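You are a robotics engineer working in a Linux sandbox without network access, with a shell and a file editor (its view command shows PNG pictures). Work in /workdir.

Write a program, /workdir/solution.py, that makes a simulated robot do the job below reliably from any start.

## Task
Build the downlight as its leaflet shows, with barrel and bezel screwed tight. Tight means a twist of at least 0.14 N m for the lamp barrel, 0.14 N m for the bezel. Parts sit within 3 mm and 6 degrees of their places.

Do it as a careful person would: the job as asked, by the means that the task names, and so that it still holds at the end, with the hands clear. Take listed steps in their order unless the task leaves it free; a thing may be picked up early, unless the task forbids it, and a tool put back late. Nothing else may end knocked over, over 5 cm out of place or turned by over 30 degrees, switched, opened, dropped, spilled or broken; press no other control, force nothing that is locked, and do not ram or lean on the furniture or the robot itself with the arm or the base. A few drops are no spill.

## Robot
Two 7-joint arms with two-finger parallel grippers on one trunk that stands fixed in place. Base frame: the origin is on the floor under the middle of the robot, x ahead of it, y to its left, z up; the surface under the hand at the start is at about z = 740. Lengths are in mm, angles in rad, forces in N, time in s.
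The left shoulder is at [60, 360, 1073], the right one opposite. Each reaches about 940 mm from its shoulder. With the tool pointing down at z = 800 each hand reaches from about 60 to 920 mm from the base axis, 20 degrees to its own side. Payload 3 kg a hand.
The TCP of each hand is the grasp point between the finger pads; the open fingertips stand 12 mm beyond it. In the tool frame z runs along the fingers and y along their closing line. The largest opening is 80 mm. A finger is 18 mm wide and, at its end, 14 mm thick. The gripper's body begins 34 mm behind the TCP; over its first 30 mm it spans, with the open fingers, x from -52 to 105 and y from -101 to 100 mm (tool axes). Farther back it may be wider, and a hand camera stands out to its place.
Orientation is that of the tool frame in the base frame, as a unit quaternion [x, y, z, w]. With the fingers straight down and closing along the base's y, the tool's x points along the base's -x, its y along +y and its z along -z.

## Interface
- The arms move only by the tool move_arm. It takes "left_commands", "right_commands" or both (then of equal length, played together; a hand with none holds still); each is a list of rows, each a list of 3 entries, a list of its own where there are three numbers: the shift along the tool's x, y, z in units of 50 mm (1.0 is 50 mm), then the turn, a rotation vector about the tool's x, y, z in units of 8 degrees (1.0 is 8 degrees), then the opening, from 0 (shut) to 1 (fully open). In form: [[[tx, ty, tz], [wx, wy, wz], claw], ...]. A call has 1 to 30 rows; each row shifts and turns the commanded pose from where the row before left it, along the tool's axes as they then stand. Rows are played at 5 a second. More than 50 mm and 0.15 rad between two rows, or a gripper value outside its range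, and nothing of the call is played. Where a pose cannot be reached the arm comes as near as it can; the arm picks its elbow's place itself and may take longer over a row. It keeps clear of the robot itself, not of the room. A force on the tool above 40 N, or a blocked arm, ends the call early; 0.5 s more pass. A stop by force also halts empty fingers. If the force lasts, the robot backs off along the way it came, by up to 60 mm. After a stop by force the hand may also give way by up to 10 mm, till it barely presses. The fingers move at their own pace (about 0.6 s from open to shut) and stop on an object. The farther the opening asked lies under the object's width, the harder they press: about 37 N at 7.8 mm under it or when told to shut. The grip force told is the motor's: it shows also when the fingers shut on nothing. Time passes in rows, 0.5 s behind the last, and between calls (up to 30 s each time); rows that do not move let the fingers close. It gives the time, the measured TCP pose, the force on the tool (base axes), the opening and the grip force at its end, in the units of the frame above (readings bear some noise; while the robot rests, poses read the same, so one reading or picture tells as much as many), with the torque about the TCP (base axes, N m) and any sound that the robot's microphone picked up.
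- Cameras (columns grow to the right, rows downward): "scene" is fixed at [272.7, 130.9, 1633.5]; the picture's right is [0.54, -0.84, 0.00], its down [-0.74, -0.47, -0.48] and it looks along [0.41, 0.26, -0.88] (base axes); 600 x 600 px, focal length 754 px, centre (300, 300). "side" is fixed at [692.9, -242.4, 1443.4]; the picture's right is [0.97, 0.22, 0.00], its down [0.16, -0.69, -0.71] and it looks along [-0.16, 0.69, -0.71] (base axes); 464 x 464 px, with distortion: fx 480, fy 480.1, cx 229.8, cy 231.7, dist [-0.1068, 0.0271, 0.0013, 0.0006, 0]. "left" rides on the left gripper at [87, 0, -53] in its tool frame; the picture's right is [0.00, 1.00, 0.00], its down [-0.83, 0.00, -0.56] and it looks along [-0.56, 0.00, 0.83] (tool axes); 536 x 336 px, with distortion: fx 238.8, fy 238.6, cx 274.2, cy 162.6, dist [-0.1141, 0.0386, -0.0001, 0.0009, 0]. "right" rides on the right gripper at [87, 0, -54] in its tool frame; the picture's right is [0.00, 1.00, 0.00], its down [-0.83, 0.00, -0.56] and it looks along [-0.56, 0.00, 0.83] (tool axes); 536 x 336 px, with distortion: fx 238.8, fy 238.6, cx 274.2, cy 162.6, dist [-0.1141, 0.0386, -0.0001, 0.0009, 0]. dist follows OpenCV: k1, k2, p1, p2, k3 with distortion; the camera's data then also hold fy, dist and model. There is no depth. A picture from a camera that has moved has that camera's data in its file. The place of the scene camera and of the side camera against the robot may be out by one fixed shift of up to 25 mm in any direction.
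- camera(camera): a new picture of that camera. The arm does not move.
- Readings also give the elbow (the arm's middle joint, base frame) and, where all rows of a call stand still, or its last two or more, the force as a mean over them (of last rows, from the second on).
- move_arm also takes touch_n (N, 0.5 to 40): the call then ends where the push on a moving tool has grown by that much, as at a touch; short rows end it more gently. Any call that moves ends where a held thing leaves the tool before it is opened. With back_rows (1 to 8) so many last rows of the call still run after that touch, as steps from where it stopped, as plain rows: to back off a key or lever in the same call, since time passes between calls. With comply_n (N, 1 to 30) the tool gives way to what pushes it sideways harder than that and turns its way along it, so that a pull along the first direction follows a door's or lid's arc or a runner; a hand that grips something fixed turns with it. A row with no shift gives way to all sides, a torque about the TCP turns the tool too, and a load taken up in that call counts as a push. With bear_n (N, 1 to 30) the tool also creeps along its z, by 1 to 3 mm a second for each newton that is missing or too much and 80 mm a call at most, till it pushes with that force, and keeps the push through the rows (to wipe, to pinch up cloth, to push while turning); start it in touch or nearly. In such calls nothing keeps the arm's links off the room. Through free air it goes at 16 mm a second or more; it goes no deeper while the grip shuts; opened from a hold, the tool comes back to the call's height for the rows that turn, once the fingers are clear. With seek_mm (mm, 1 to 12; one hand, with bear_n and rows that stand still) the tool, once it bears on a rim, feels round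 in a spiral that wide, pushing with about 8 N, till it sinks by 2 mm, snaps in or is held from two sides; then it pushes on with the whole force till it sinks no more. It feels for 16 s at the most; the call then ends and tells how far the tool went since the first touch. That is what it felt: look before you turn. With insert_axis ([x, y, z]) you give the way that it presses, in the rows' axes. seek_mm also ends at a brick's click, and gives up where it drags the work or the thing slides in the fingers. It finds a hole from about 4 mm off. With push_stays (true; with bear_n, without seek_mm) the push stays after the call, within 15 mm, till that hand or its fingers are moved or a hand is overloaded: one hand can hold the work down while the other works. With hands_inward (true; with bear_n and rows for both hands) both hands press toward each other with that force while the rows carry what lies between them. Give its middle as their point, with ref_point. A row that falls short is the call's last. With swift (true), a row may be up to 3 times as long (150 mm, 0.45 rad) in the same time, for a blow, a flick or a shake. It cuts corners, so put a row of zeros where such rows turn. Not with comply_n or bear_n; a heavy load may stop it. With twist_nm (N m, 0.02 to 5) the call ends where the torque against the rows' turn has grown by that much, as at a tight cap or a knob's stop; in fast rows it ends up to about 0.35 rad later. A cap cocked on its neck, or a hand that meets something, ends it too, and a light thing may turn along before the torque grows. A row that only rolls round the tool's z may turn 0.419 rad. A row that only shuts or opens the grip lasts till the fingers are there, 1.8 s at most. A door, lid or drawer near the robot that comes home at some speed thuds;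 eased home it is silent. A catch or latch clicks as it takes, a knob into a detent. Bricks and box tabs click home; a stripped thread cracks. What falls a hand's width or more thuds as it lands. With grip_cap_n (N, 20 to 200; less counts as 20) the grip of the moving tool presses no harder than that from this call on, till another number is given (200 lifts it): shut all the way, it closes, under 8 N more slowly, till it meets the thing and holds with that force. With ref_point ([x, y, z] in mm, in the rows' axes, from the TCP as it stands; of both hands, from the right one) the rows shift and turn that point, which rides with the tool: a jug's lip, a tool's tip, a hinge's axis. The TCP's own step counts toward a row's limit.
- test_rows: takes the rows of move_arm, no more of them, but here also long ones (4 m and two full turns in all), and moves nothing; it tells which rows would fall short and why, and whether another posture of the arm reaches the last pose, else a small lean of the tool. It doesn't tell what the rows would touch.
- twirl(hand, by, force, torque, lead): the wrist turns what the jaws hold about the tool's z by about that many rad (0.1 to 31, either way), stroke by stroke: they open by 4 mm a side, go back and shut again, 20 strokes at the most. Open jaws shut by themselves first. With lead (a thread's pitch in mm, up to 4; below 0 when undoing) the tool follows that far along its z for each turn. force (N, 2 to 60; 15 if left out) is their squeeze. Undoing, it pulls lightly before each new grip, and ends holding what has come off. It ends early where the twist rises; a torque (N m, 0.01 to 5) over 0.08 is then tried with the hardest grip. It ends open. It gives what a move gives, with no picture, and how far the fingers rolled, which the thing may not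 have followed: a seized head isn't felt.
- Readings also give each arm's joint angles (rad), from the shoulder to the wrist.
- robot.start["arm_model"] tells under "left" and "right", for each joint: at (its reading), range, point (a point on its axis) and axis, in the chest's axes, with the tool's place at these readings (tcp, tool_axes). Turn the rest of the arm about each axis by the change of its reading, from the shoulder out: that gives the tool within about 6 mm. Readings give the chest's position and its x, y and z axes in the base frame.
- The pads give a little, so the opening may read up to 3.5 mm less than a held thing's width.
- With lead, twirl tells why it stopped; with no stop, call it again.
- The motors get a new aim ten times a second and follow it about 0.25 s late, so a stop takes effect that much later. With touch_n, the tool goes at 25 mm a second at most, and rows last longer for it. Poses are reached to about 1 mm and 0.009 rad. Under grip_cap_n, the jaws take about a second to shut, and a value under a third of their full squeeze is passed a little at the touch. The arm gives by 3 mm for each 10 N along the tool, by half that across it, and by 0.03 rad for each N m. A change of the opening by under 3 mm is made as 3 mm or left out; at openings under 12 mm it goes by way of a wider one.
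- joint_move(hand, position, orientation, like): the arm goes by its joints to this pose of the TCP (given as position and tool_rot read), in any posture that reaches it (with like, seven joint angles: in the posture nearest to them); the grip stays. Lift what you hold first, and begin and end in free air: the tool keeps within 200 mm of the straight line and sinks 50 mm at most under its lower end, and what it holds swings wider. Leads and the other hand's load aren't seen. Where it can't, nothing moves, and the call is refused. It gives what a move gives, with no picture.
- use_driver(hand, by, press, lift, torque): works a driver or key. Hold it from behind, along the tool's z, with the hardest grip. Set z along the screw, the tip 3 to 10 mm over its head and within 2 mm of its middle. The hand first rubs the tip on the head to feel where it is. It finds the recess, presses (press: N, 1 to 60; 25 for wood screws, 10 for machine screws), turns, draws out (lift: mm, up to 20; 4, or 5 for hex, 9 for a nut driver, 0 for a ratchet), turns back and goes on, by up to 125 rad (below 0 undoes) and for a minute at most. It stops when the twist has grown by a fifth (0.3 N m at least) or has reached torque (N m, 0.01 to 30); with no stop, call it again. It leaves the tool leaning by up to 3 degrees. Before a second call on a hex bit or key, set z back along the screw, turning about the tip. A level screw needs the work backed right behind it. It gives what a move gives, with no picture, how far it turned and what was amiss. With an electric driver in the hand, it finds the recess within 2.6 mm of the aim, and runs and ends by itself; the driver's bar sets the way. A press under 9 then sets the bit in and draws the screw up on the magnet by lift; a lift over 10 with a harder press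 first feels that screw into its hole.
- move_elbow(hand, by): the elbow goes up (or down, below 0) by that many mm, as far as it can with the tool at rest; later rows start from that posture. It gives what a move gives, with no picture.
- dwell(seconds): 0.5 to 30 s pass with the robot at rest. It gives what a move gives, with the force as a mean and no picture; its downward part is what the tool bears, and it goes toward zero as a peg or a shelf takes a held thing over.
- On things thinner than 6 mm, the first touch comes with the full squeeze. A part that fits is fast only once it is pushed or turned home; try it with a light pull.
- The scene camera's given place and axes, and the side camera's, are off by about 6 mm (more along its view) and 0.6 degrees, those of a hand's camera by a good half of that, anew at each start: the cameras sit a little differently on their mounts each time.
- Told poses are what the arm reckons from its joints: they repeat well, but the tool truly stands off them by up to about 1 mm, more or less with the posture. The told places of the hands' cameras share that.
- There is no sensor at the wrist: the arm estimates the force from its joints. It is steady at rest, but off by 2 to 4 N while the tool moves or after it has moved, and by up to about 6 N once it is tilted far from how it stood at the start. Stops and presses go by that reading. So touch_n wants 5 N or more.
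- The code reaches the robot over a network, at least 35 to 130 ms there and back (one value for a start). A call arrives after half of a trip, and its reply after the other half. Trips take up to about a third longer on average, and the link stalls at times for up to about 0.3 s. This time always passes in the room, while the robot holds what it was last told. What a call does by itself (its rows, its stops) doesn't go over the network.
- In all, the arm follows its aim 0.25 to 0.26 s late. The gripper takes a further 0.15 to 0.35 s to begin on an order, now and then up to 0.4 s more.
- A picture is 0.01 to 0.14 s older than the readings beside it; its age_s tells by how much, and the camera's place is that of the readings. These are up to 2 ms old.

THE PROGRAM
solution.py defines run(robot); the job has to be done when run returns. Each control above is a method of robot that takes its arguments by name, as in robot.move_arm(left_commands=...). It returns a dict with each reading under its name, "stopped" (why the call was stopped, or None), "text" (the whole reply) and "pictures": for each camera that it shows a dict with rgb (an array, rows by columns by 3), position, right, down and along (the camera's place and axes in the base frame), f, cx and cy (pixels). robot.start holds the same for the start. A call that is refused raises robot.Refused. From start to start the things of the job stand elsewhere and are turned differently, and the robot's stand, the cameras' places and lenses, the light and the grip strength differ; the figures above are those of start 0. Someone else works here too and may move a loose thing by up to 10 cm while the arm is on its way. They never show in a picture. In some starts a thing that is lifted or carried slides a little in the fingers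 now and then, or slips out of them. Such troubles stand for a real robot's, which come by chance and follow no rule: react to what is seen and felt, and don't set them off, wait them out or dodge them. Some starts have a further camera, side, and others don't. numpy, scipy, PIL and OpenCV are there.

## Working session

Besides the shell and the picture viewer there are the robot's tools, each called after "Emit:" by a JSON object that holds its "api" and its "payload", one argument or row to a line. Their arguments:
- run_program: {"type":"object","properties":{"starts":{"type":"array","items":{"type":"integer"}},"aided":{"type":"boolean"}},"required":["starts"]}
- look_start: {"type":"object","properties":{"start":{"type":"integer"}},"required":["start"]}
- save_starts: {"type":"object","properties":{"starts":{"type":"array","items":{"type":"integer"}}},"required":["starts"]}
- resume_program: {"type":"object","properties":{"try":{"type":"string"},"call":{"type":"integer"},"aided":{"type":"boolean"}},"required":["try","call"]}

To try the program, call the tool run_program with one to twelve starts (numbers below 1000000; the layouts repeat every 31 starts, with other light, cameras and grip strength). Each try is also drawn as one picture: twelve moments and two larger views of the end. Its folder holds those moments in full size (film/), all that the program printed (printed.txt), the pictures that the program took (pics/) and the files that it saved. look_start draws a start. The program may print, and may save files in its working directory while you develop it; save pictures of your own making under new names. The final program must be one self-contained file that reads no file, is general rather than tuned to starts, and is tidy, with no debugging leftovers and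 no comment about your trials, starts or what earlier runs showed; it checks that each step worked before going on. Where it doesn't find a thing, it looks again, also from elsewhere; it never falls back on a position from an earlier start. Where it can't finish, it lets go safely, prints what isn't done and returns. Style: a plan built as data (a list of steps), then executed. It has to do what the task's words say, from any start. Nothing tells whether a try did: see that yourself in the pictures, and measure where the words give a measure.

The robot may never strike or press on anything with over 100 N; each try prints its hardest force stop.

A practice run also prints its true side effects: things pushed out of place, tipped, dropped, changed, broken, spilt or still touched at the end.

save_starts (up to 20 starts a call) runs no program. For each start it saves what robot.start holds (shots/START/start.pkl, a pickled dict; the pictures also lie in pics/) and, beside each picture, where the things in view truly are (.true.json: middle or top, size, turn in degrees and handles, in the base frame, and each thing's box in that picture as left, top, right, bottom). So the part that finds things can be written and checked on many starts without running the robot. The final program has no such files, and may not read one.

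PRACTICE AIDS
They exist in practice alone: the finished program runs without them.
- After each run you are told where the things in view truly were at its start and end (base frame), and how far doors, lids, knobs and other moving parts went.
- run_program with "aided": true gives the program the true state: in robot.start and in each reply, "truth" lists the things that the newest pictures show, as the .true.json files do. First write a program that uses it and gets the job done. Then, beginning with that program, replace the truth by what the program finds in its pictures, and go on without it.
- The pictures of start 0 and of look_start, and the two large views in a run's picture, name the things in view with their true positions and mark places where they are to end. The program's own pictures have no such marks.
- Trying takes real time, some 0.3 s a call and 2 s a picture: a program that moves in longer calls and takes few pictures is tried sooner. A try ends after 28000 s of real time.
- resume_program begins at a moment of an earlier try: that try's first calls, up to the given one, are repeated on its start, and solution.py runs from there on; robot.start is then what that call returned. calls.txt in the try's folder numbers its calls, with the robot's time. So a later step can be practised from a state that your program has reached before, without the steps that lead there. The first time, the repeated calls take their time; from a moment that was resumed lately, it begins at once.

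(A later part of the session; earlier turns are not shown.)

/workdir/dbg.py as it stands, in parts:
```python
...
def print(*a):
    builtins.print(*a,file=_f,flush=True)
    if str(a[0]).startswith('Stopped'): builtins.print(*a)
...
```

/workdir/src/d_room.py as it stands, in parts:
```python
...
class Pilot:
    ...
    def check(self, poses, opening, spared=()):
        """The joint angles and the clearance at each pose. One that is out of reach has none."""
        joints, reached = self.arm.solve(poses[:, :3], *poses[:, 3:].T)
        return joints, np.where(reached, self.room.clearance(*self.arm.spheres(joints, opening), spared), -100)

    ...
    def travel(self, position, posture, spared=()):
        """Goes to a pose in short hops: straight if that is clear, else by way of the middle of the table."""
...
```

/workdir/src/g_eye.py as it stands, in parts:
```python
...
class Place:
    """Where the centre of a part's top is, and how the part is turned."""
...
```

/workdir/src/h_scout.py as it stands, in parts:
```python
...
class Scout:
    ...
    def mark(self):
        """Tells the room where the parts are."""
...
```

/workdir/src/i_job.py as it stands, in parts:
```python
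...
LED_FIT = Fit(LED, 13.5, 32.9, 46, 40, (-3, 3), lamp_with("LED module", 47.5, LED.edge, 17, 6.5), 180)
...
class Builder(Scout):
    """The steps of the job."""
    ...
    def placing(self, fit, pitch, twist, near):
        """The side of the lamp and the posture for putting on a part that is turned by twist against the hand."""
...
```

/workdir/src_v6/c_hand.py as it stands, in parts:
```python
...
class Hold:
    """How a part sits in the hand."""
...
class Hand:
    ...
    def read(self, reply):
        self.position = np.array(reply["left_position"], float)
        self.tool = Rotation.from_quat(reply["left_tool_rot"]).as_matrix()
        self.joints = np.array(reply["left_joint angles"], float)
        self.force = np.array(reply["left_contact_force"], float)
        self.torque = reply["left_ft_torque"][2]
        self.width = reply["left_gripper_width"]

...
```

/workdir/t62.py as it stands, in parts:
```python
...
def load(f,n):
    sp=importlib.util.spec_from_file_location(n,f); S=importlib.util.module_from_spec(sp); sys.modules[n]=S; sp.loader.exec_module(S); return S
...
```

```bash
cd /workdir && cat > t67.py <<'EOF'
import sys,pickle,numpy as np,importlib.util,types
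src=''.join(open(f'src/{f}').read() for f in sorted(__import__('os').listdir('src')) if f.endswith('.py'))
S=types.ModuleType('S'); sys.modules['S']=S; exec(src,S.__dict__)
np.set_printoptions(suppress=True,precision=2,linewidth=200)
start,calls=pickle.load(open('runs/054_start124/calls.pkl','rb'))
class R: pass
r=R(); r.start=start
b=S.Builder(r); room=b.room; room.wall,room.back,room.front=544.,734.8,328.
sl=-0.02; off=room.back-sl*(room.wall-285); lf=np.r_[np.array([-1,sl])/np.hypot(1,sl)*np.cos(S.LEAFLET_LEAN),np.sin(S.LEAFLET_LEAN)]
room.planes=np.array([[0,-1,0,room.wall],[*lf,-lf@[off,0,S.TABLE]-8]])
b.lamp=S.Place(np.array([435.,374,787.5]),57); b.filled=[0,180]; b.crown=S.LED_FIT.crown; b.mark()
h=b.hand; h.hold=S.Hold(S.BARREL,47.7,None,0,20,np.array([0,0,-26.3])); h.opening=0
for near in (90,30):
  print(near,b.placing(S.BARREL_FIT,20,0,near))
side,post=b.placing(S.BARREL_FIT,20,0,30)
for sw in (-0.5,-0.1,0.3):
  h.position=np.array([474.,397,889]); h.yaw,h.pitch=30,0; h.joints=b.pilot.check(np.array([[*h.position,30,0,sw]]),0)[0][0]
  h.hop=lambda p,j: print('hop',p)
  try: b.pilot.travel(np.array([435,374,740+40+26.3+25]),post,("lamp",))
  except S.Failed as e: print(e)
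for z in range(800,900,10): print(z,*b.pilot.check(np.array([[435,374,z,*post]]),0,("lamp",)))
print(b.pilot.arm.range)
EOF
python3 t67.py
```

```text
90 (0, array([30. , 20. , -0.5]))
30 (0, array([30. , 20. , -0.5]))
   travel gap -100.0 -0.9 [435.  374.  831.3  30.   20.   -0.5]
   NO WAY [474.  397.  889.   30.    0.   -0.5] [435.  374.  831.3  30.   20.   -0.5] (array([[ 0.4 , -0.05, -0.5 ,  2.68, -0.04,  0.51,  0.47],
       [ 0.3 ,  0.12, -0.5 ,  2.71, -1.74,  0.05,  2.  ]]), array([  47.33, -100.  ])) [  46.27   44.08   45.09   45.09   45.09   45.09   42.46   52.14 -100.  ]
no clear way for the arm
   travel gap -100.0 -0.9 [435.  374.  831.3  30.   20.   -0.5]
   NO WAY [474.  397.  889.   30.    0.   -0.1] [435.  374.  831.3  30.   20.   -0.5] (array([[ 0.01, -0.04, -0.1 ,  2.68, -0.01,  0.5 ,  0.44],
       [ 0.3 ,  0.12, -0.5 ,  2.71, -1.74,  0.05,  2.  ]]), array([  47.33, -100.  ])) [  54.8    53.72   51.8    49.48   47.14   45.09   45.09   45.09   45.09   42.46   52.14 -100.  ]
no clear way for the arm
   travel gap -100.0 -0.9 [435.  374.  831.3  30.   20.   -0.5]
   NO WAY [474.  397.  889.   30.    0.    0.3] [435.  374.  831.3  30.   20.   -0.5] (array([[-0.38, -0.04,  0.3 ,  2.68,  0.03,  0.51,  0.42],
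       [ 0.3 ,  0.12, -0.5 ,  2.71, -1.74,  0.05,  2.  ]]), array([  47.33, -100.  ])) [  59.88   60.79   59.84   58.3    56.31   53.97   51.36   48.44   45.09   45.09   45.09   45.09   42.46   52.14 -100.  ]
no clear way for the arm
800 [[ 0.65  0.32 -0.5   2.91  0.24 -0.32  0.47]] [39.8]
810 [[ 0.68  0.27 -0.5   2.91  0.36 -0.29  0.37]] [49.8]
820 [[ 0.31  0.18 -0.5   2.66 -1.89  0.03  2.  ]] [-100.]
830 [[ 0.3   0.13 -0.5   2.71 -1.76  0.05  2.  ]] [-100.]
840 [[ 0.29  0.08 -0.5   2.74 -1.64  0.07  1.95]] [52.99]
850 [[ 0.29  0.03 -0.5   2.78 -1.52  0.09  1.82]] [48.29]
860 [[ 0.29 -0.02 -0.5   2.81 -1.42  0.12  1.71]] [43.87]
870 [[ 0.29 -0.07 -0.5   2.83 -1.32  0.14  1.61]] [39.54]
880 [[ 0.3  -0.12 -0.5   2.86 -1.24  0.18  1.52]] [35.16]
890 [[ 0.31 -0.17 -0.5   2.87 -1.16  0.21  1.45]] [30.65]
[[-2.86  2.86]
 [-1.73  1.73]
 [-2.86  2.86]
 [ 0.1   3.04]
 [-2.86  2.86]
 [-0.58  3.12]
 [-3.65  2.08]]
```

```bash
cd /workdir && ls src && wc -l src/* && cat build.sh && cat src/i_job.py
```

```text
a_head.py
b_arm.py
c_hand.py
d_room.py
e_view.py
f_find.py
g_eye.py
h_scout.py
i_job.py
  153 src/a_head.py
   85 src/b_arm.py
   89 src/c_hand.py
  178 src/d_room.py
   56 src/e_view.py
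  210 src/f_find.py
  122 src/g_eye.py
  257 src/h_scout.py
  572 src/i_job.py
 1722 total
#!/bin/bash
# ./build.sh -> final file; ./build.sh dbg.py -> with debug lines and wrapper
cd /workdir
if [ $# = 0 ]; then cat src/[a-z]_*.py | grep -v '#DBG$' > solution.py; else cat src/[a-z]_*.py "$@" > solution.py; fi
python3 -m py_compile solution.py; wc -l solution.py


# ---------------------------------------------------------------- the job


@dataclass(frozen=True)
class Fit:
    """How a part is held and how it goes on. Heights are those of its foot above the table."""
    part: Part
    grip: float    # the TCP above the foot
    width: float   # between the pads
    rim: float     # where it would be caught if it were off its place
    seat: float    # where it comes to rest
    play: tuple    # how far under and over its seat it may be felt to be
    crown: Part    # what the top of the lamp then looks like
    key: float = 0  # the turn after which it fits again, 0 for any


def lamp_with(name, top, edge, *rims, axis=None):
    return Part(f"lamp with the {name}", 32, top, edge, rims, axis=axis)


# The barrel's foot as it shows under the lens, which has some play.
UNDER_LENS = Edge((drum(23.8, -34, -47),), -1, np.r_[drum(22, 0), drum(23, -21)], (9, 9, 9, 0.15))
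SINK_FIT = Fit(SINK, 45.5, 39, 0, 0, (0, 0), SINK, 180)
CLIP_FITS = [Fit(clip, 21.5, 14.2, 18.7, 8.8, (-3, 7), SINK, 360) for clip in CLIPS]
LED_FIT = Fit(LED, 13.5, 32.9, 46, 40, (-3, 3), lamp_with("LED module", 47.5, LED.edge, 17, 6.5), 180)
BARREL_FIT = Fit(BARREL, 24, 47.7, 40, 36.5, (-2.2, 1.8), lamp_with("barrel", 70.5, BARREL.edge, 20.5, 22.5))
REFLECTOR_FIT = Fit(REFLECTOR, 26, 38.9, 66, 53, (-4, 4),
                    lamp_with("reflector", 70, Edge((drum(20, 0, -3.5),), 1), 18, 20))
LENS_FIT = Fit(LENS, 16, 38.5, 70, 67.3, (-2.2, 1.4), lamp_with("lens", 79, Edge((drum(20, 0, -9),)), 20, axis=UNDER_LENS))
BEZEL_FIT = Fit(BEZEL, 23, 59.2, 65, 65, (-2.2, 1.3), lamp_with("bezel", 85.8, Edge((drum(29.8, 0),)), 17, 30))
PITCHES = (0, -10, 10, -20, 20, -30, 30)
TIPPING = (25, -50)   # the pitches at which a clip is gripped and let go to give it a quarter turn
ROLLING = (28, -56)   # the same for a round part
LOWEST = 13.5         # the TCP above the table with the fingertips just clear of it
FEEL = 0.9 * block(range(-3, 4), range(-2, 3), [0])   # where to try when a part is caught: forward, sideways
LIGHT_PUSH, FIRM_PUSHES = 11, (25, 27, 29, 29)        # N, for running a ring down and for tightening it
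TIGHT = 0.18                                          # N m: what is asked for, and a margin
TRIES = 8


def dip(pitch):
    """How much lower the fingers' lowest corner is when they are pitched."""
    return max(0.0, 12 * np.cos(np.radians(pitch)) + 9 * abs(np.sin(np.radians(pitch))) - 12)


def approach(top, grip, pitch):
    """Two places to look at a part from, and where the TCP grips it."""
    return [top + 105 * UP, top + (45 + 1.7 * max(pitch, 0)) * UP, at_height(top, grip + dip(pitch))]


def opening_for(width):
    return min(80, width + 18)


class Builder(Scout):
    """The steps of the job."""

    def __init__(self, robot):
        super().__init__(Hand(robot))
        self.creep = np.zeros(3)   # how the hand gives way sideways for each mm that it presses down
        self.blocked = []          # yaws at which the hand met something on its way down to the part in question

    def persist(self, action, arguments):
        """Does a step, looking the table over and starting anew whenever something is lost."""
        for attempt in range(TRIES):
            try:
                if attempt:
                    self.rise()
                    self.survey()
                return action(self, *arguments)
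            except Lost as trouble:
                reason = trouble
                print(f"  Looking again: {trouble}.")
        raise Failed(reason)

    def rise(self):
        """Lifts the hand above everything on the table."""
        hand = self.hand
        hand.glide(at_height(hand.aim, max(hand.aim[2] - TABLE, 150)))
        if not hand.hold:
            hand.jaws(80)

    def withdraw(self):
        """Puts down what the hand may still hold and lifts it clear."""
        with suppress(Lost, Failed, self.hand.robot.Refused):
            if self.hand.hold:
                self.rise()
                self.lay_down(self.hand.pitch)
        with suppress(Lost, self.hand.robot.Refused):
            self.hand.glide(at_height(self.hand.aim, 200))

    # ------------------------------------------------------------ picking up

    def ways_to(self, top, grip, width, yaws, pitches, spared):
        """The postures, the best first, in which the open fingers can come down to either side of a part."""
        yaws = [yaw for yaw in yaws if all(abs(wrap(yaw - other)) > 40 for other in self.blocked)]
        opening = opening_for(width)
        return self.pilot.postures(lambda _, pitch: approach(top, grip, pitch), yaws, pitches, opening, spared)

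    def out_of_reach(self, part):
        """The trouble to raise when no way to a part is left. After a new look, all ways count again."""
        self.blocked = []
        return Lost(f"the {part.name} is out of reach")

    def grip(self, part, point, yaw, narrowest, widest):
        """Comes down on a point and shuts the fingers."""
        hand, opening = self.hand, self.hand.opening
        hand.glide(at_height(point, hand.aim[2] - TABLE), yaw=yaw)
        aim = point - (hand.position - hand.aim)
        if not (hand.glide(aim + 2.5 * UP, touch_n=10) and hand.glide(aim, step=1)):
            self.blocked.append(hand.yaw)
            raise Lost(f"something is in the way to the {part.name}")
        hand.jaws(0)
        print("   grip", hand.position - point, hand.width)  #DBG
        if not narrowest < hand.width < widest:
            hand.jaws(opening)
            raise Lost(f"the {part.name} is not between the fingers")
        self.blocked = []

    def lift(self, hold):
        hand = self.hand
        hand.hold, self.lifted = hold, hold.part
        del self.places[hold.part]
        self.mark()
        hand.glide(hand.aim + 20 * UP, step=10)
        hand.glide(hand.aim + 100 * UP)

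    def way_to_take(self, fit):
        """A posture for picking a part up, at best one from which it can go on the lamp, and the grip's height."""
        part, place = fit.part, self.places[fit.part]
        grip = max(LOWEST, place.top[2] - TABLE + fit.grip - part.top)
        yaws, spared = (both_ways(place.yaw), (part, "holder")) if part in CLIPS else (YAWS, (part,))
        postures = self.ways_to(place.top, grip, fit.width, yaws, PITCHES, spared)
        for posture in postures:
            if self.placing(fit, place.level_pitch(*posture[:2]), place.yaw - posture[0], 0):
                return posture, grip
        return next(iter(postures), None), grip

    def take(self, fit):
        """Picks a loose part up."""
        hand, part = self.hand, fit.part
        self.set_upright(fit)
        place, (posture, grip) = self.places[part], self.way_to_take(fit)
        if posture is None:
            raise self.out_of_reach(part)
        print("take", part.name, posture)  #DBG
        hand.jaws(opening_for(fit.width))
        self.pilot.travel(approach(place.top, grip, posture[1])[0], posture)
        views = []
        for station, span in enumerate((15, 5)):
            if station:
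                hand.glide(approach(place.top, grip, posture[1])[station])
            views.append(self.eye.look())
            top = self.eye.locate(views[-1:], part, place.top, span)
            if top is None:
                raise Lost(f"the {part.name} is not where it was")
            print("   seen", turned(top - place.top, -hand.yaw))  #DBG
            place.top = np.r_[top[:2], place.top[2]]
        if part is SINK:
            place.yaw = pockets_yaw(views, top, range(0, 180, 4))
        elif part is LED:
            place.yaw = holes_yaw(views[1], top)
        elif part in CLIPS and place.lie is LEVEL:
            place.yaw = clip_yaw(views, top, self.eye.table)
        yaw = hand.yaw + (wrap(place.yaw - hand.yaw, 180) if part in CLIPS else 0)
        self.grip(part, approach(place.top, grip, posture[1])[2], yaw, fit.width - 2.5, fit.width + 2.5)
        pitch, top = place.level_pitch(hand.yaw, hand.pitch), (place.top - hand.position) @ hand.tool
        solid = block((-34, 14), (-11, 11), (-23, 6)) if part in CLIPS else drum(part.radius + 2, -8 - part.top, 2)
        hold = Hold(part, hand.width, top + turned(solid, place.yaw) @ attitude(hand.yaw, pitch), place.yaw - hand.yaw,
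                    pitch, (attitude(0, pitch) @ top - part.top * UP) * [1, 0, 1])
        if part in ROUND:
            xs, ys = np.arange(-1, 1, 0.02) * (fit.width / 2 + 3), np.arange(-1, 1, 0.04) * fit.width / 4
            hold.view = self.eye.look()
            hold.face = place.top + turned(block(xs, ys, [0]), hand.yaw).reshape(len(xs), -1, 3)
        self.lift(hold)

    # ------------------------------------------------------------ what has fallen over

    def set_upright(self, fit):
        """Sees to it that a part is the right way up, and that a clip is within reach."""
        part = fit.part
        for _ in range(TRIES):
            if self.places[part].lie is None:
                self.examine(part)
            place = self.places[part]
            if part in CLIPS and (place.lie.roll or not place.settled() or self.way_to_take(fit)[0] is None):
                self.shift_clip(fit)
            elif place.lie.roll:
                self.turn_over(fit)
            else:
                return
            self.places[part] = Place(at_height(self.hand.position, 7 if part in CLIPS else part.top), 0, None)
            self.mark()
        raise Failed(f"the {part.name} does not turn the right way up")

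    def seize(self, part, ways):
        """Picks a part up in the first of the ways that there is room for. Returns its number.

        A way is a point over the grip, the grip's height and width, and the yaws and pitches that will do."""
        hand = self.hand
        for spared, number in product([(part,), (part, "holder")], range(len(ways))):
            top, grip, width, yaws, pitches = ways[number]
            for posture in self.ways_to(top, grip, width, yaws, pitches, spared)[:1]:
                print("seize", part.name, number, posture, width, grip)  #DBG
                _, over, point = approach(top, grip, posture[1])
                hand.jaws(opening_for(width))
                self.pilot.travel(over, posture)
                self.grip(part, point, posture[0], 5, width + 6)
                self.lift(Hold(part, hand.width, block((-30, 30), (-30, 30), (-5, 30)), offset=-grip * UP))
                return number
        raise self.out_of_reach(part)

    def shift_clip(self, fit):
        """Carries a clip to a free place, with a quarter turn about its length if it needs one and there is room."""
        hand, place = self.hand, self.places[fit.part]
        roll = place.lie.roll
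        height = 0 if place.settled() and place.lie is not LEVEL else place.top[2] - TABLE
        by_ends = place.top + CLIP_MIDDLE * heading(place.yaw), max(LOWEST, height + 9), CLIP_LENGTH
        by_sides = place.top, max(LOWEST, height + 2), fit.width
        askew = by_ends[0], by_sides[1], CLIP_LENGTH - 4
        crosswise = both_ways(place.yaw + 90)
        legward = [yaw for yaw in crosswise if roll == 180 or abs(wrap(yaw - place.yaw - roll)) < 1]
        ways = [(*by_ends, legward, TIPPING[:1]), (*by_sides, both_ways(place.yaw), PITCHES),
                (*by_ends, crosswise, PITCHES), (*askew, YAWS[np.abs(wrap(YAWS - place.yaw, 180)) < 55], PITCHES)]
        if self.seize(fit.part, ways) == 0:
            self.lay_down(TIPPING[1], 0)
        else:
            self.lay_down(hand.pitch, place.yaw + (-90 if roll < 0 else 90) - hand.yaw)

    def turn_over(self, fit):
        """Rolls a round part over on a free place, or only carries it there if it has to be taken by its ends."""
        part, place = fit.part, self.places[fit.part]
        if place.lie is UPSIDE_DOWN:
            # The bezel is held above its flange. Like the lens, it tips upright by itself after a quarter turn.
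            grips = {BEZEL: [part.top], LENS: [LOWEST]}.get(part, [max(LOWEST, part.top / 2), part.radius])
            ways = [(place.top, grips[0], fit.width, YAWS, PITCHES)]
        else:
            # By its ends it is taken at its wall, which keeps the pads out of its bore.
            grips, wall = [part.radius], (part.radius - 3) * heading(place.yaw + 90)
            ways = [(place.top + side * wall, part.radius, width, both_ways(place.yaw + turn), PITCHES)
                    for side, width, turn in ((0, fit.width, 0), (-1, part.top, 90), (1, part.top, 90))]
        if self.seize(part, ways) == 0:
            self.roll_over(grips)
        else:
            self.lay_down(self.hand.pitch)

    def roll_over(self, grips):
        """Stands the held part on a free place and gives it a quarter turn from a new grip at each of these heights."""
        hand, hold = self.hand, self.hand.hold
        part = hold.part
        spot, posture = self.free_place(hand.pitch, swing=ROLLING)
        yaw, _, swivel = posture
        self.set_down(spot, posture)
        for grip in grips:
            self.let_go(24)
            self.pilot.travel(at_height(spot, 75), [yaw, ROLLING[0], swivel])
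            self.grip(part, at_height(spot, grip + dip(ROLLING[0])), yaw, hold.width - 3, hold.width + 3)
            hand.hold = hold
            hand.glide(at_height(spot, 60))
            self.pilot.travel(at_height(spot, 60), [yaw, ROLLING[1], swivel])
            self.lower(at_height(spot, part.radius + 9), part.radius - 2.5)
        self.let_go(24)

    # ------------------------------------------------------------ putting down

    def lower(self, target, depth):
        """Steps down through target till the hand is held up, but no more than a little past depth under it."""
        hand = self.hand
        hand.glide(target + 4 * UP, touch_n=8)
        lag = hand.position - hand.aim
        for down in np.arange(-2.2, depth + 6.5, 1.2):
            hand.glide(target - down * UP - lag)
            print("      ", round(down, 1), hand.position - target, hand.force)  #DBG
            if hand.position[2] - target[2] + down > 1.2:
                break
        hand.glide(hand.position - lag + 0.3 * UP)

    def let_go(self, spare=12):
        hand = self.hand
        width, hand.hold = hand.hold.width, None
        hand.jaws(width + spare)
        hand.glide(hand.aim + 60 * UP)

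    def set_down(self, spot, posture):
        """Lowers what the hand holds till it stands on the table."""
        height = 15 - self.hand.hold.offset[2]
        self.pilot.travel(at_height(spot, height + 70), posture)
        self.hand.glide(at_height(spot, height + 20))
        self.lower(at_height(spot, height - 5), height - LOWEST)

    def free_place(self, pitch, twist=None, swing=()):
        """A free place for what the hand holds, and a posture of this pitch for putting it there.

        With a twist, there is to be room for tipping it over with the hand turned by that much."""
        hand, room = self.hand, self.room
        spots = room.area(250, 25, 0).reshape(-1, 3)
        margin = np.minimum(room.margin(spots), room.gap(spots, room.posts) - 60)
        for spot in spots[np.argsort(apart(spots, hand.position) / 50 - margin.clip(None, 30))[:40]]:
            def stations(yaw, pitch):
                high, _, low = approach(spot, LOWEST + 2, pitch)
                return [station + step * heading(yaw) for station in (high, low) for step in (-12, 12)]

            yaws = YAWS
            if twist is not None:
                tipping = self.pilot.postures(stations, YAWS, TIPPING[:1], opening_for(CLIP_LENGTH), sweep=(-12, 12))
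                yaws = wrap(np.unique(tipping[:, 0]) - twist)
            postures = self.pilot.postures(stations, yaws, [pitch], 80, near=hand.yaw, swing=swing)
            if len(postures):
                print("lay down", spot, postures[0])  #DBG
                return spot, postures[0]
        raise Failed(f"there is no place for the {hand.hold.part.name}")

    def lay_down(self, pitch, twist=None):
        """Leaves what the hand holds on a free place, opening the jaws fully as it may tip over."""
        self.set_down(*self.free_place(pitch, twist))
        self.let_go(80)

    def site_margin(self, spots, yaw):
        """How much room is left if the lamp stands on these spots with its pockets along yaw."""
        room = self.room
        things = [name for name in room.posts if name not in ("lamp", SINK)]
        gaps = [room.gap(spots + step * heading(yaw), things) - reach
                for step, reach in ((-PADDLE_REACH, 34), (0, 45), (PADDLE_REACH, 34))]
        return np.min([room.margin(spots), *gaps], 0)

    def make_room(self):
        """Moves the heat sink to a free place unless it has one."""
        hand, lamp = self.hand, self.lamp
        spots, yaws = self.room.area(250, 10, SINK.top).reshape(-1, 3), (90, 60, 120, 30, 150, 0)
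        margins = np.array([self.site_margin(spots, yaw).clip(None, 20) for yaw in yaws])
        merit = margins - np.abs(np.subtract(yaws, 90))[:, None] / 20 - apart(spots, lamp.top) / 50
        sites = [(spots[best % len(spots)], yaws[best // len(spots)]) for best in np.argsort(-merit.ravel())[:60]]
        enough = min(0, margins.max() - 10)
        print("site", [self.site_margin(lamp.top[None], yaw)[0].round() for yaw in yaws], sites[0], margins.max())  #DBG
        if not hand.hold:
            if max(self.site_margin(lamp.top[None], yaw)[0] for yaw in yaws) >= enough:
                self.find_lamp(0, SINK)
                if self.site_margin(lamp.top[None], lamp.yaw)[0] >= enough:
                    self.find_lamp(self.across(), SINK)
                    return
            self.places[SINK] = Place(lamp.top, lamp.yaw)
            lamp.top, lamp.yaw = sites[0]
            self.mark()
            self.take(SINK_FIT)
        hold, self.gauged = hand.hold, np.zeros(3)
        for site in sites:
            lamp.top, lamp.yaw = site
            placing = self.placing(SINK_FIT, hold.pitch, hold.twist, hand.yaw)
            if placing:
                self.set_down(lamp.top - turned(hold.offset, placing[1][0]), placing[1])
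                self.let_go()
                self.mark()
                self.find_lamp(self.across(), SINK)
                return
        self.lay_down(hand.pitch)
        raise Lost("the heat sink cannot be set in a free place as it is held")

    # ------------------------------------------------------------ putting on

    def goal(self, fit, side):
        """Where a part's top belongs, as seen from above."""
        return self.pocket(side) if fit.part in CLIPS else self.lamp.top

    def placing(self, fit, pitch, twist, near):
        """The side of the lamp and the posture for putting on a part that is turned by twist against the hand."""
        for side in [side for side in (0, 180) if side not in self.filled] if fit.part in CLIPS else [0]:
            def stations(*_):
                return [at_height(self.goal(fit, side), fit.seat + fit.grip + rise) for rise in (0, 90)]

            yaws = YAWS
            if fit.key:
                yaws = wrap(self.lamp.yaw + side - twist, fit.key) + fit.key * np.arange(-1, 2)
                yaws = yaws[np.abs(yaws) < 200]
            for posture in self.pilot.postures(stations, yaws, [pitch], fit.width + 10, ("lamp", fit.part), near)[:1]:
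                return side, posture
        return None

    def slid(self):
        """How far the held part is seen to have slid down in the fingers. For a clip that cannot be seen."""
        hold = self.hand.hold
        return slide(hold.view, self.eye.look(), hold.face) if hold.view else 0.0

    def feel_in(self, fit, side, posture):
        """Lowers the held part on its place, then on the places round it, till it goes down to its seat.

        A part that keeps going deeper than that has turned in the fingers."""
        hand, depth = self.hand, fit.rim - fit.seat
        target = at_height(self.goal(fit, side), fit.rim) - turned(hand.hold.offset, posture[0])
        print("put", fit.part.name, side, posture, hand.hold.offset, self.lamp)  #DBG
        self.pilot.travel(target + 25 * UP, posture, ("lamp",))
        headroom, sideways = (4, 2.5) if fit.part in CLIPS else (0, 1.2)
        slid, too_deep = self.slid(), 0
        for step in sorted(FEEL, key=lambda step: np.hypot(step[0], step[1] * sideways))[:21]:
            self.lower(target + turned(step, hand.yaw) + (slid + headroom) * UP, depth + headroom)
            slid = self.slid()
            short = hand.position[2] - target[2] - slid + depth - 0.3
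            print("   feel", *step[:2].round(1), round(short, 1), "short")  #DBG
            if fit.play[0] < short < fit.play[1]:
                return True
            too_deep += short <= fit.play[0]
            if too_deep == 4:
                break
            hand.glide(at_height(hand.aim, target[2] - TABLE + slid + headroom + 5))
        return False

    def set_in(self, fit):
        """Takes the held part to the lamp and leaves it in its place."""
        hand, hold = self.hand, self.hand.hold
        placing = self.placing(fit, hold.pitch, hold.twist, hand.yaw)
        if placing:
            self.find_lamp(placing[1][0], self.crown)
            placing = self.placing(fit, hold.pitch, hold.twist, hand.yaw)
        self.offered = fit.part
        if not (placing and self.feel_in(fit, *placing)):
            self.rise()
            self.lay_down(hand.pitch)
            raise Lost(f"the {fit.part.name} does not go on as it is held")
        self.let_go()

    def put_on(self, fit):
        """Fetches a part, sets it on the lamp and checks that it sits there."""
        if fit.part in self.places:
            self.take(fit)
        if self.hand.hold:
            self.set_in(fit)
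        views = self.find_lamp(self.across(), fit.crown)
        if fit.part in self.missing_clips():
            seen = {side: self.eye.locate(views, fit.part, self.pocket(side), 12) for side in (0, 180)}
            print("   paddles", [None if seen[side] is None else turned(seen[side] - self.pocket(side), -self.lamp.yaw - side) for side in seen])  #DBG
            self.filled = [side for side, paddle in seen.items() if paddle is not None and self.sits(paddle)]
            self.mark()
            if fit.part in self.missing_clips():
                raise Lost(f"the {fit.part.name} does not sit in its pocket")
        self.to_fit.remove(fit.part)

    # ------------------------------------------------------------ screwing

    def stroke(self, push, turns):
        """Presses the fingertips on the lamp's top and turns clockwise in steps.

        Returns the mean torque, or None if the hand was stopped."""
        hand, touch = self.hand, self.lamp.top + TIP * UP
        hand.glide(touch + 15 * UP, touch + 3 * UP)
        lag, rest = hand.position - hand.aim, hand.force[2]
        depth, torques = 0.3 * push, []
        for turn in (0, 0, *turns):
            if not hand.glide(touch - lag + depth * (self.creep - UP), yaw=hand.yaw - turn, step=4):
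                hand.glide(hand.aim + 30 * UP)
                return None
            print("      ", turn, round(depth, 1), hand.position - touch, hand.force, hand.torque)  #DBG
            if turn:
                torques.append(hand.torque)
                self.creep -= 0.5 * (hand.position - touch) * [1, 1, 0] / depth
            depth = np.clip(depth + 0.3 * (push + rest - hand.force[2]), 2, 18)
        give, height = (hand.position - lag - hand.aim)[2], hand.position[2] - TIP - TABLE + 0.3
        print("   give", round(give, 1))  #DBG
        hand.glide(hand.position - lag + UP, step=4)
        hand.glide(hand.aim + 30 * UP)
        if give < 1:
            raise Lost("the fingers find nothing to press on")
        self.crown = replace(self.crown, top=height)
        self.lamp.top = at_height(self.lamp.top, height)
        return np.mean(torques)

    def idle_torque(self):
        """What the torque reads while the hand turns clockwise in free air."""
        hand, torques = self.hand, []
        for _ in range(10):
            hand.glide(hand.aim, yaw=hand.yaw - 5)
            torques.append(hand.torque)
        return np.mean(torques)

    def screw(self, fit, radius, seat):
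        """Screws down the ring on top of the lamp, pressing on it at this radius, till its top is at the height seat."""
        hand, lamp = self.hand, self.lamp
        hand.jaws(2 * radius - 14)

        def stations(yaw, _):
            return [lamp.top + TIP * UP, self.lookout(yaw)]

        posture = self.pilot.best(stations, YAWS, [0], hand.opening, ("lamp",), 60, (0, 60, 120))
        print("screw", posture)  #DBG
        self.watch(posture)
        self.run_down(fit, posture, seat)
        self.tighten(posture)
        self.mark()

    def run_down(self, fit, posture, seat):
        """Turns the ring under a light push till it is down and the lamp turns along.

        If the lamp turns along before that, the ring is not in its thread."""
        for _ in range(25):
            self.stroke(LIGHT_PUSH, [30] * (4 if self.crown.top > seat + 0.8 else 2))
            print("stroke", round(self.crown.top, 2))  #DBG
            if self.watch(posture) > 25:
                if self.crown.top < seat + 2:
                    return
                self.centre(fit, posture)
        raise Failed(f"the {fit.part.name} does not screw down")

    def centre(self, fit, posture):
        """Nudges a ring to the middle between the paddles by shutting the jaws on it there, in two directions."""
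        hand, opening = self.hand, self.hand.opening
        print(f"  Centring the {fit.part.name}.")
        self.mark()
        views = self.find_lamp(self.across(), self.crown)
        ends = [self.eye.locate(views, CLIPS[0], self.pocket(side)) for side in (0, 180)]
        if any(end is None for end in ends):
            raise Lost("a clip is not to be seen")
        middle = at_height(np.mean(ends, 0), self.crown.top - fit.part.top + fit.grip)
        print("   off", self.lamp.top - middle)  #DBG
        hand.jaws(80)
        self.pilot.travel(middle + 40 * UP, posture, ("lamp",))
        for turn in (0, 90):
            self.grip(fit.part, middle, posture[0] - turn, fit.width - 3, fit.width + 3)
            hand.jaws(80)
        hand.glide(middle + 40 * UP)
        hand.jaws(opening)
        self.watch(posture)

    def tighten(self, posture):
        """Turns the ring under a firm push till the twist is felt to be enough.

        Only the table's friction holds the lamp, and that grows with the push. So the thread has borne a firm twist
        too when the lamp turns along under a firm push."""
        turned_along = False
        for push in FIRM_PUSHES:
            idle = self.idle_torque()
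            self.pilot.travel(self.lamp.top + 40 * UP, posture, ("lamp",))
            torque = self.stroke(push, [5] * 10)
            turn = self.watch(posture)
            print("tighten", push, torque and round(torque - idle, 3), round(idle, 3), round(turn), self.crown.top)  #DBG
            if torque is not None:
                print(f"  Twist of {torque - idle:.2f} N m under a push of {push} N.")
                if torque - idle > TIGHT:
                    return
                turned_along |= turn > 20
        if not turned_along:
            raise Failed("the ring does not get tight")


PLAN = [
    ("look the table over", Builder.explore),
    ("calibrate the hand's camera", Builder.calibrate),
    ("give the heat sink room", Builder.make_room),
    ("put the first clip in", Builder.put_on, CLIP_FITS[0]),
    ("put the second clip in", Builder.put_on, CLIP_FITS[1]),
    ("set the LED module on its pins", Builder.put_on, LED_FIT),
    ("set the barrel on", Builder.put_on, BARREL_FIT),
    ("screw the barrel tight", Builder.screw, BARREL_FIT, 21.4, 66),
    ("put the reflector in", Builder.put_on, REFLECTOR_FIT),
    ("lay the lens on", Builder.put_on, LENS_FIT),
    ("set the bezel on", Builder.put_on, BEZEL_FIT),
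    ("screw the bezel tight", Builder.screw, BEZEL_FIT, 25, 81.3),
]


def run(robot):
    builder = Builder(robot)
    for number, (words, action, *arguments) in enumerate(PLAN):
        print(f"Step {number + 1}: {words}.")
        try:
            builder.persist(action, arguments)
        except (Failed, robot.Refused) as trouble:
            print(f"Stopped: {trouble}. Not done: {'; '.join(step[0] for step in PLAN[number:])}.")
            builder.eye.look()  #DBG
            break
    else:
        print("The downlight is built.")
    builder.withdraw()
```

```bash
cd /workdir && cat src/d_room.py && cat t67.py
```

```text
# ---------------------------------------------------------------- keeping clear of the room

LEAFLET_LEAN, LEAFLET_MARGIN = np.radians(36), 8
SWIVELS = (-1.3, -0.9, -0.5, -0.1, 0.3)        # angles of the third joint, which set the elbow's place
SWIVEL_PER_TURN = 0.0036                       # how the arm shifts that joint for each degree that the hand turns
HOP = np.array([150, 150, 150, 60, 30, 0.6])   # the most that a pose changes in one move by the joints


def is_bare(tones):
    """Whether these tones, counted from the table's, are those of the table in light or in shade."""
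    light, warm, green = tones.transpose(2, 0, 1)
    return (np.hypot(warm, 1.5 * green) < 0.06) & (light > -1)


def carve(views, points, table, grain=5):
    """Which points of a grid some view shows the bare table through, and which are seen but hide it in all views.

    What is narrower than grain steps of the grid is passed over."""
    bare, shown = np.zeros((2, *points.shape[:2]), bool)
    for view in views:
        tones, seen = view.at(points)
        bare |= seen & is_bare(cv2.GaussianBlur(tones - table, (0, 0), 0.8))
        shown |= seen
    bare = ndimage.binary_closing(ndimage.binary_opening(bare), np.ones((grain, grain)))
    return bare, shown & ~bare


def posts(point, yaw, steps, radius, height):
    """A row of posts, these steps from a point along yaw."""
    return np.array([(*(point + step * heading(yaw))[:2], radius, height) for step in steps])


class Room:
    """What the arm must keep clear of. Things are posts: x, y, radius, height."""

    def __init__(self, wall):
        self.wall, self.front, self.back = wall, 0.0, 830.0
        self.planes = np.array([[0.0, -1.0, 0.0, wall]])
        self.posts = {}

    def chart(self, views, table):
        """Reads the room off where the views show the table to be bare."""
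        points = grid((600, 300), 520, 4, 0)
        self.chart_bounds(views, points, table)
        self.chart_things(views, points, table)

    def chart_bounds(self, views, points, table):
        """Finds the wall, the leaflet and the table's front edge."""
        labels, _ = ndimage.label(carve(views, points, table)[0])
        bare = labels == np.bincount(labels[labels > 0]).argmax()
        x, y = points[..., 0], points[..., 1]
        self.wall = np.percentile(np.where(bare, y, 0).max(1)[np.abs(x[:, 0] - 580) < 120], 70)
        lanes = np.abs(y[0] - self.wall + 285) < 155
        self.front = np.median(np.where(bare, x, np.inf).min(0)[lanes])
        slant, offset = siegelslopes(np.where(bare, x, 0).max(0)[lanes], y[0, lanes])
        self.back = offset + slant * (self.wall - 285)
        leaflet = np.r_[np.array([-1, slant]) / np.hypot(1, slant) * np.cos(LEAFLET_LEAN), np.sin(LEAFLET_LEAN)]
        self.planes = np.array([[0, -1, 0, self.wall], [*leaflet, -leaflet @ [offset, 0, TABLE] - LEAFLET_MARGIN]])

    def chart_things(self, views, points, table):
        """Finds what is not part of the job: tall clutter, low litter and the tape across the table."""
        def note(name, feet, radius, height):
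            self.posts[name] = np.c_[feet[:, :2], np.tile([radius, height], (len(feet), 1))]

        x, y = points[..., 0], points[..., 1]
        beside_leaflet = (y < self.wall - 515) & (x < self.back + 20)
        region = (self.on_table(points) | beside_leaflet) & (y > self.wall - 680) & (x > self.front + 40)
        parts = [name for name in self.posts if name not in ("clutter", "litter", "tape")]
        region &= self.gap(points.reshape(-1, 3), parts).reshape(x.shape) > 8
        low, high = (ndimage.binary_opening(region & carve(views, points + height * UP, table)[1], np.ones((8, 8)))
                     for height in (0, 70))
        clutter = ndimage.binary_propagation(low, mask=low | high)
        note("clutter", points[::3, ::3][clutter[::3, ::3]], 11, 100)
        hidden = carve(views, points, table, 1)[1]
        tape = ndimage.binary_dilation(ndimage.binary_opening(hidden, np.ones((60, 1))))
        note("tape", points[region & tape][::4], 3, -50)
        litter = region & hidden & ~tape & ~ndimage.binary_dilation(clutter, iterations=4)
        note("litter", points[ndimage.binary_opening(litter, np.ones((3, 3)))][::3], 14, 13)

    def on_table(self, points):
        """Which points are over the table, between its front edge, the wall and the leaflet."""
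        feet = points * [1, 1, 0] + TABLE * UP
        return ((feet @ self.planes[:, :3].T + self.planes[:, 3]).min(-1) > 10) & (points[..., 0] > self.front)

    def area(self, span, pitch, height):
        """A grid over the middle of the table."""
        return grid((self.back - 230, self.wall - 290), span, pitch, height)

    def gap(self, points, names):
        """How far the points are from the things named, as seen from above."""
        things = np.concatenate([np.zeros((0, 4)), *(self.posts[name] for name in names)])
        return (apart(points[:, None], things) - things[:, 2]).min(1, initial=1000)

    def margin(self, points):
        """How far the points are from being too near the bounds or the clutter for the hand to work there."""
        wall, leaflet = ((points * [1, 1, 0] + TABLE * UP) @ self.planes[:, :3].T + self.planes[:, 3]).T
        distance = apart(points, SHOULDER)
        return np.min([wall - 145, leaflet - 80, points[:, 0] - self.front - 60, distance - 340, 720 - distance,
                       self.gap(points, ["clutter"]) - 85], 0)

    def clearance(self, centres, radii, spared=()):
        """The least gap between each set of spheres and the room.

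        The fingers may touch the table and what is spared. Litter may be flat, so it never closes the gap."""
        gap = (centres @ self.planes[:, :3].T + self.planes[:, 3]).min(-1) - radii
        underside, bulky = centres[..., 2] - radii - TABLE, np.arange(len(radii)) < len(LINKS) + len(BODY)
        gap = np.where(bulky, np.minimum(gap, underside), gap)
        for name, thing in self.posts.items():
            low = (underside < 150) & (bulky | (name not in spared))
            if len(thing) and low.any():
                points, ranks = centres[low], np.arange(1, 6)[:len(thing)]
                nearest = thing[KDTree(thing[:, :2]).query(points[:, :2], ranks)[1]]
                side, above = apart(points[:, None], nearest) - nearest[..., 2], points[:, 2:] - TABLE - nearest[..., 3]
                distance = np.hypot(side.clip(0), above.clip(0)) + np.maximum(side, above).clip(None, 0)
                distance = distance.min(-1) - np.broadcast_to(radii, low.shape)[low]
                gap[low] = np.minimum(gap[low], distance.clip(-9) + 12 if name == "litter" else distance)
        return gap.min(-1)


class Pilot:
    """Chooses postures and ways that keep the whole arm clear. A pose is x, y, z, yaw, pitch, swivel."""

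    def __init__(self, hand):
        self.hand, self.arm = hand, Kinematics(hand.robot.start)
        centres, radii = self.arm.spheres(hand.joints[None], 80)
        self.room = Room(max(530, (centres[0, :, 1] + radii).max() + 5))

    def check(self, poses, opening, spared=()):
        """The joint angles and the clearance at each pose. One that is out of reach has none."""
        joints, reached = self.arm.solve(poses[:, :3], *poses[:, 3:].T)
        return joints, np.where(reached, self.room.clearance(*self.arm.spheres(joints, opening), spared), -100)

    def postures(self, stations, yaws, pitches, opening, spared=(), near=0, sweep=(0,), swing=()):
        """Each yaw, pitch and swivel that is clear at all of stations(yaw, pitch), the best first.

        sweep lists the clockwise turns that the hand is to make from there, swing the pitches that it is to take."""
        options = np.array(list(product(yaws, pitches, SWIVELS)), float).reshape(-1, 3)
        if not len(options):
            return options
        poses = np.array([[*station, yaw - turn, pitch, swivel + turn * SWIVEL_PER_TURN]
                          for yaw, first, swivel in options for pitch in (first, *swing)
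                          for station in stations(yaw, pitch) for turn in sweep])
        joints, gap = self.check(poses, opening, spared)
        wrist_straight = bool(swing) & (joints[:, 5] < 0.2)
        gap = np.where(wrist_straight, 0, gap).reshape(len(options), -1).min(1)
        order = np.argsort(np.abs(options - [near, 0, -0.5]) @ [0.02, 0.4, 4] - gap.clip(None, 25))
        return options[order][gap[order] > 2]

    def best(self, *wishes, **more):
        postures = self.postures(*wishes, **more)
        if not len(postures):
            raise Failed("there is no room for the hand")
        return postures[0]

    def travel(self, position, posture, spared=()):
        """Goes to a pose in short hops: straight if that is clear, else by way of the middle of the table."""
        hand, room = self.hand, self.room
        here, goal = np.r_[hand.position, hand.yaw, hand.pitch, hand.joints[2]], np.r_[position, posture]
        enough = min(15, self.check(np.array([here, goal]), hand.opening, spared)[1].min() - 1)
        middle = [room.back - 220, room.wall - 260, TABLE + 210]
        best = -np.inf
        for swivel in (None, -0.5, 0.0, 0.4, -0.9):
            via = [] if swivel is None else [np.r_[middle, end[3], 0, swivel] for end in (here, goal)]
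            legs = zip([here, *via], [*via, goal])
            poses = np.concatenate([np.linspace(a, b, 3 * int((np.abs(b - a) / HOP).max()) + 4)[1:] for a, b in legs])
            joints, gaps = self.check(poses, hand.opening, spared)
            if gaps.min() > best:
                best, way = gaps.min(), zip(poses[2::3], joints[2::3])
            if best > max(enough, 2):
                break
        if best < 15: print("   travel gap", round(best, 1), swivel, goal)  #DBG
        if best < 0: print("   NO WAY", here, goal, self.check(np.array([here, goal]), hand.opening, spared), gaps)  #DBG
        if best < 0:
            raise Failed("no clear way for the arm")
        for pose, joints in way:
            hand.hop(pose, joints)


import sys,pickle,numpy as np,importlib.util,types
src=''.join(open(f'src/{f}').read() for f in sorted(__import__('os').listdir('src')) if f.endswith('.py'))
S=types.ModuleType('S'); sys.modules['S']=S; exec(src,S.__dict__)
np.set_printoptions(suppress=True,precision=2,linewidth=200)
start,calls=pickle.load(open('runs/054_start124/calls.pkl','rb'))
class R: pass
r=R(); r.start=start
b=S.Builder(r); room=b.room; room.wall,room.back,room.front=544.,734.8,328.
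sl=-0.02; off=room.back-sl*(room.wall-285); lf=np.r_[np.array([-1,sl])/np.hypot(1,sl)*np.cos(S.LEAFLET_LEAN),np.sin(S.LEAFLET_LEAN)]
room.planes=np.array([[0,-1,0,room.wall],[*lf,-lf@[off,0,S.TABLE]-8]])
b.lamp=S.Place(np.array([435.,374,787.5]),57); b.filled=[0,180]; b.crown=S.LED_FIT.crown; b.mark()
h=b.hand; h.hold=S.Hold(S.BARREL,47.7,None,0,20,np.array([0,0,-26.3])); h.opening=0
for near in (90,30):
  print(near,b.placing(S.BARREL_FIT,20,0,near))
side,post=b.placing(S.BARREL_FIT,20,0,30)
for sw in (-0.5,-0.1,0.3):
  h.position=np.array([474.,397,889]); h.yaw,h.pitch=30,0; h.joints=b.pilot.check(np.array([[*h.position,30,0,sw]]),0)[0][0]
  h.hop=lambda p,j: print('hop',p)
  try: b.pilot.travel(np.array([435,374,740+40+26.3+25]),post,("lamp",))
  except S.Failed as e: print(e)
for z in range(800,900,10): print(z,*b.pilot.check(np.array([[435,374,z,*post]]),0,("lamp",)))
print(b.pilot.arm.range)
```

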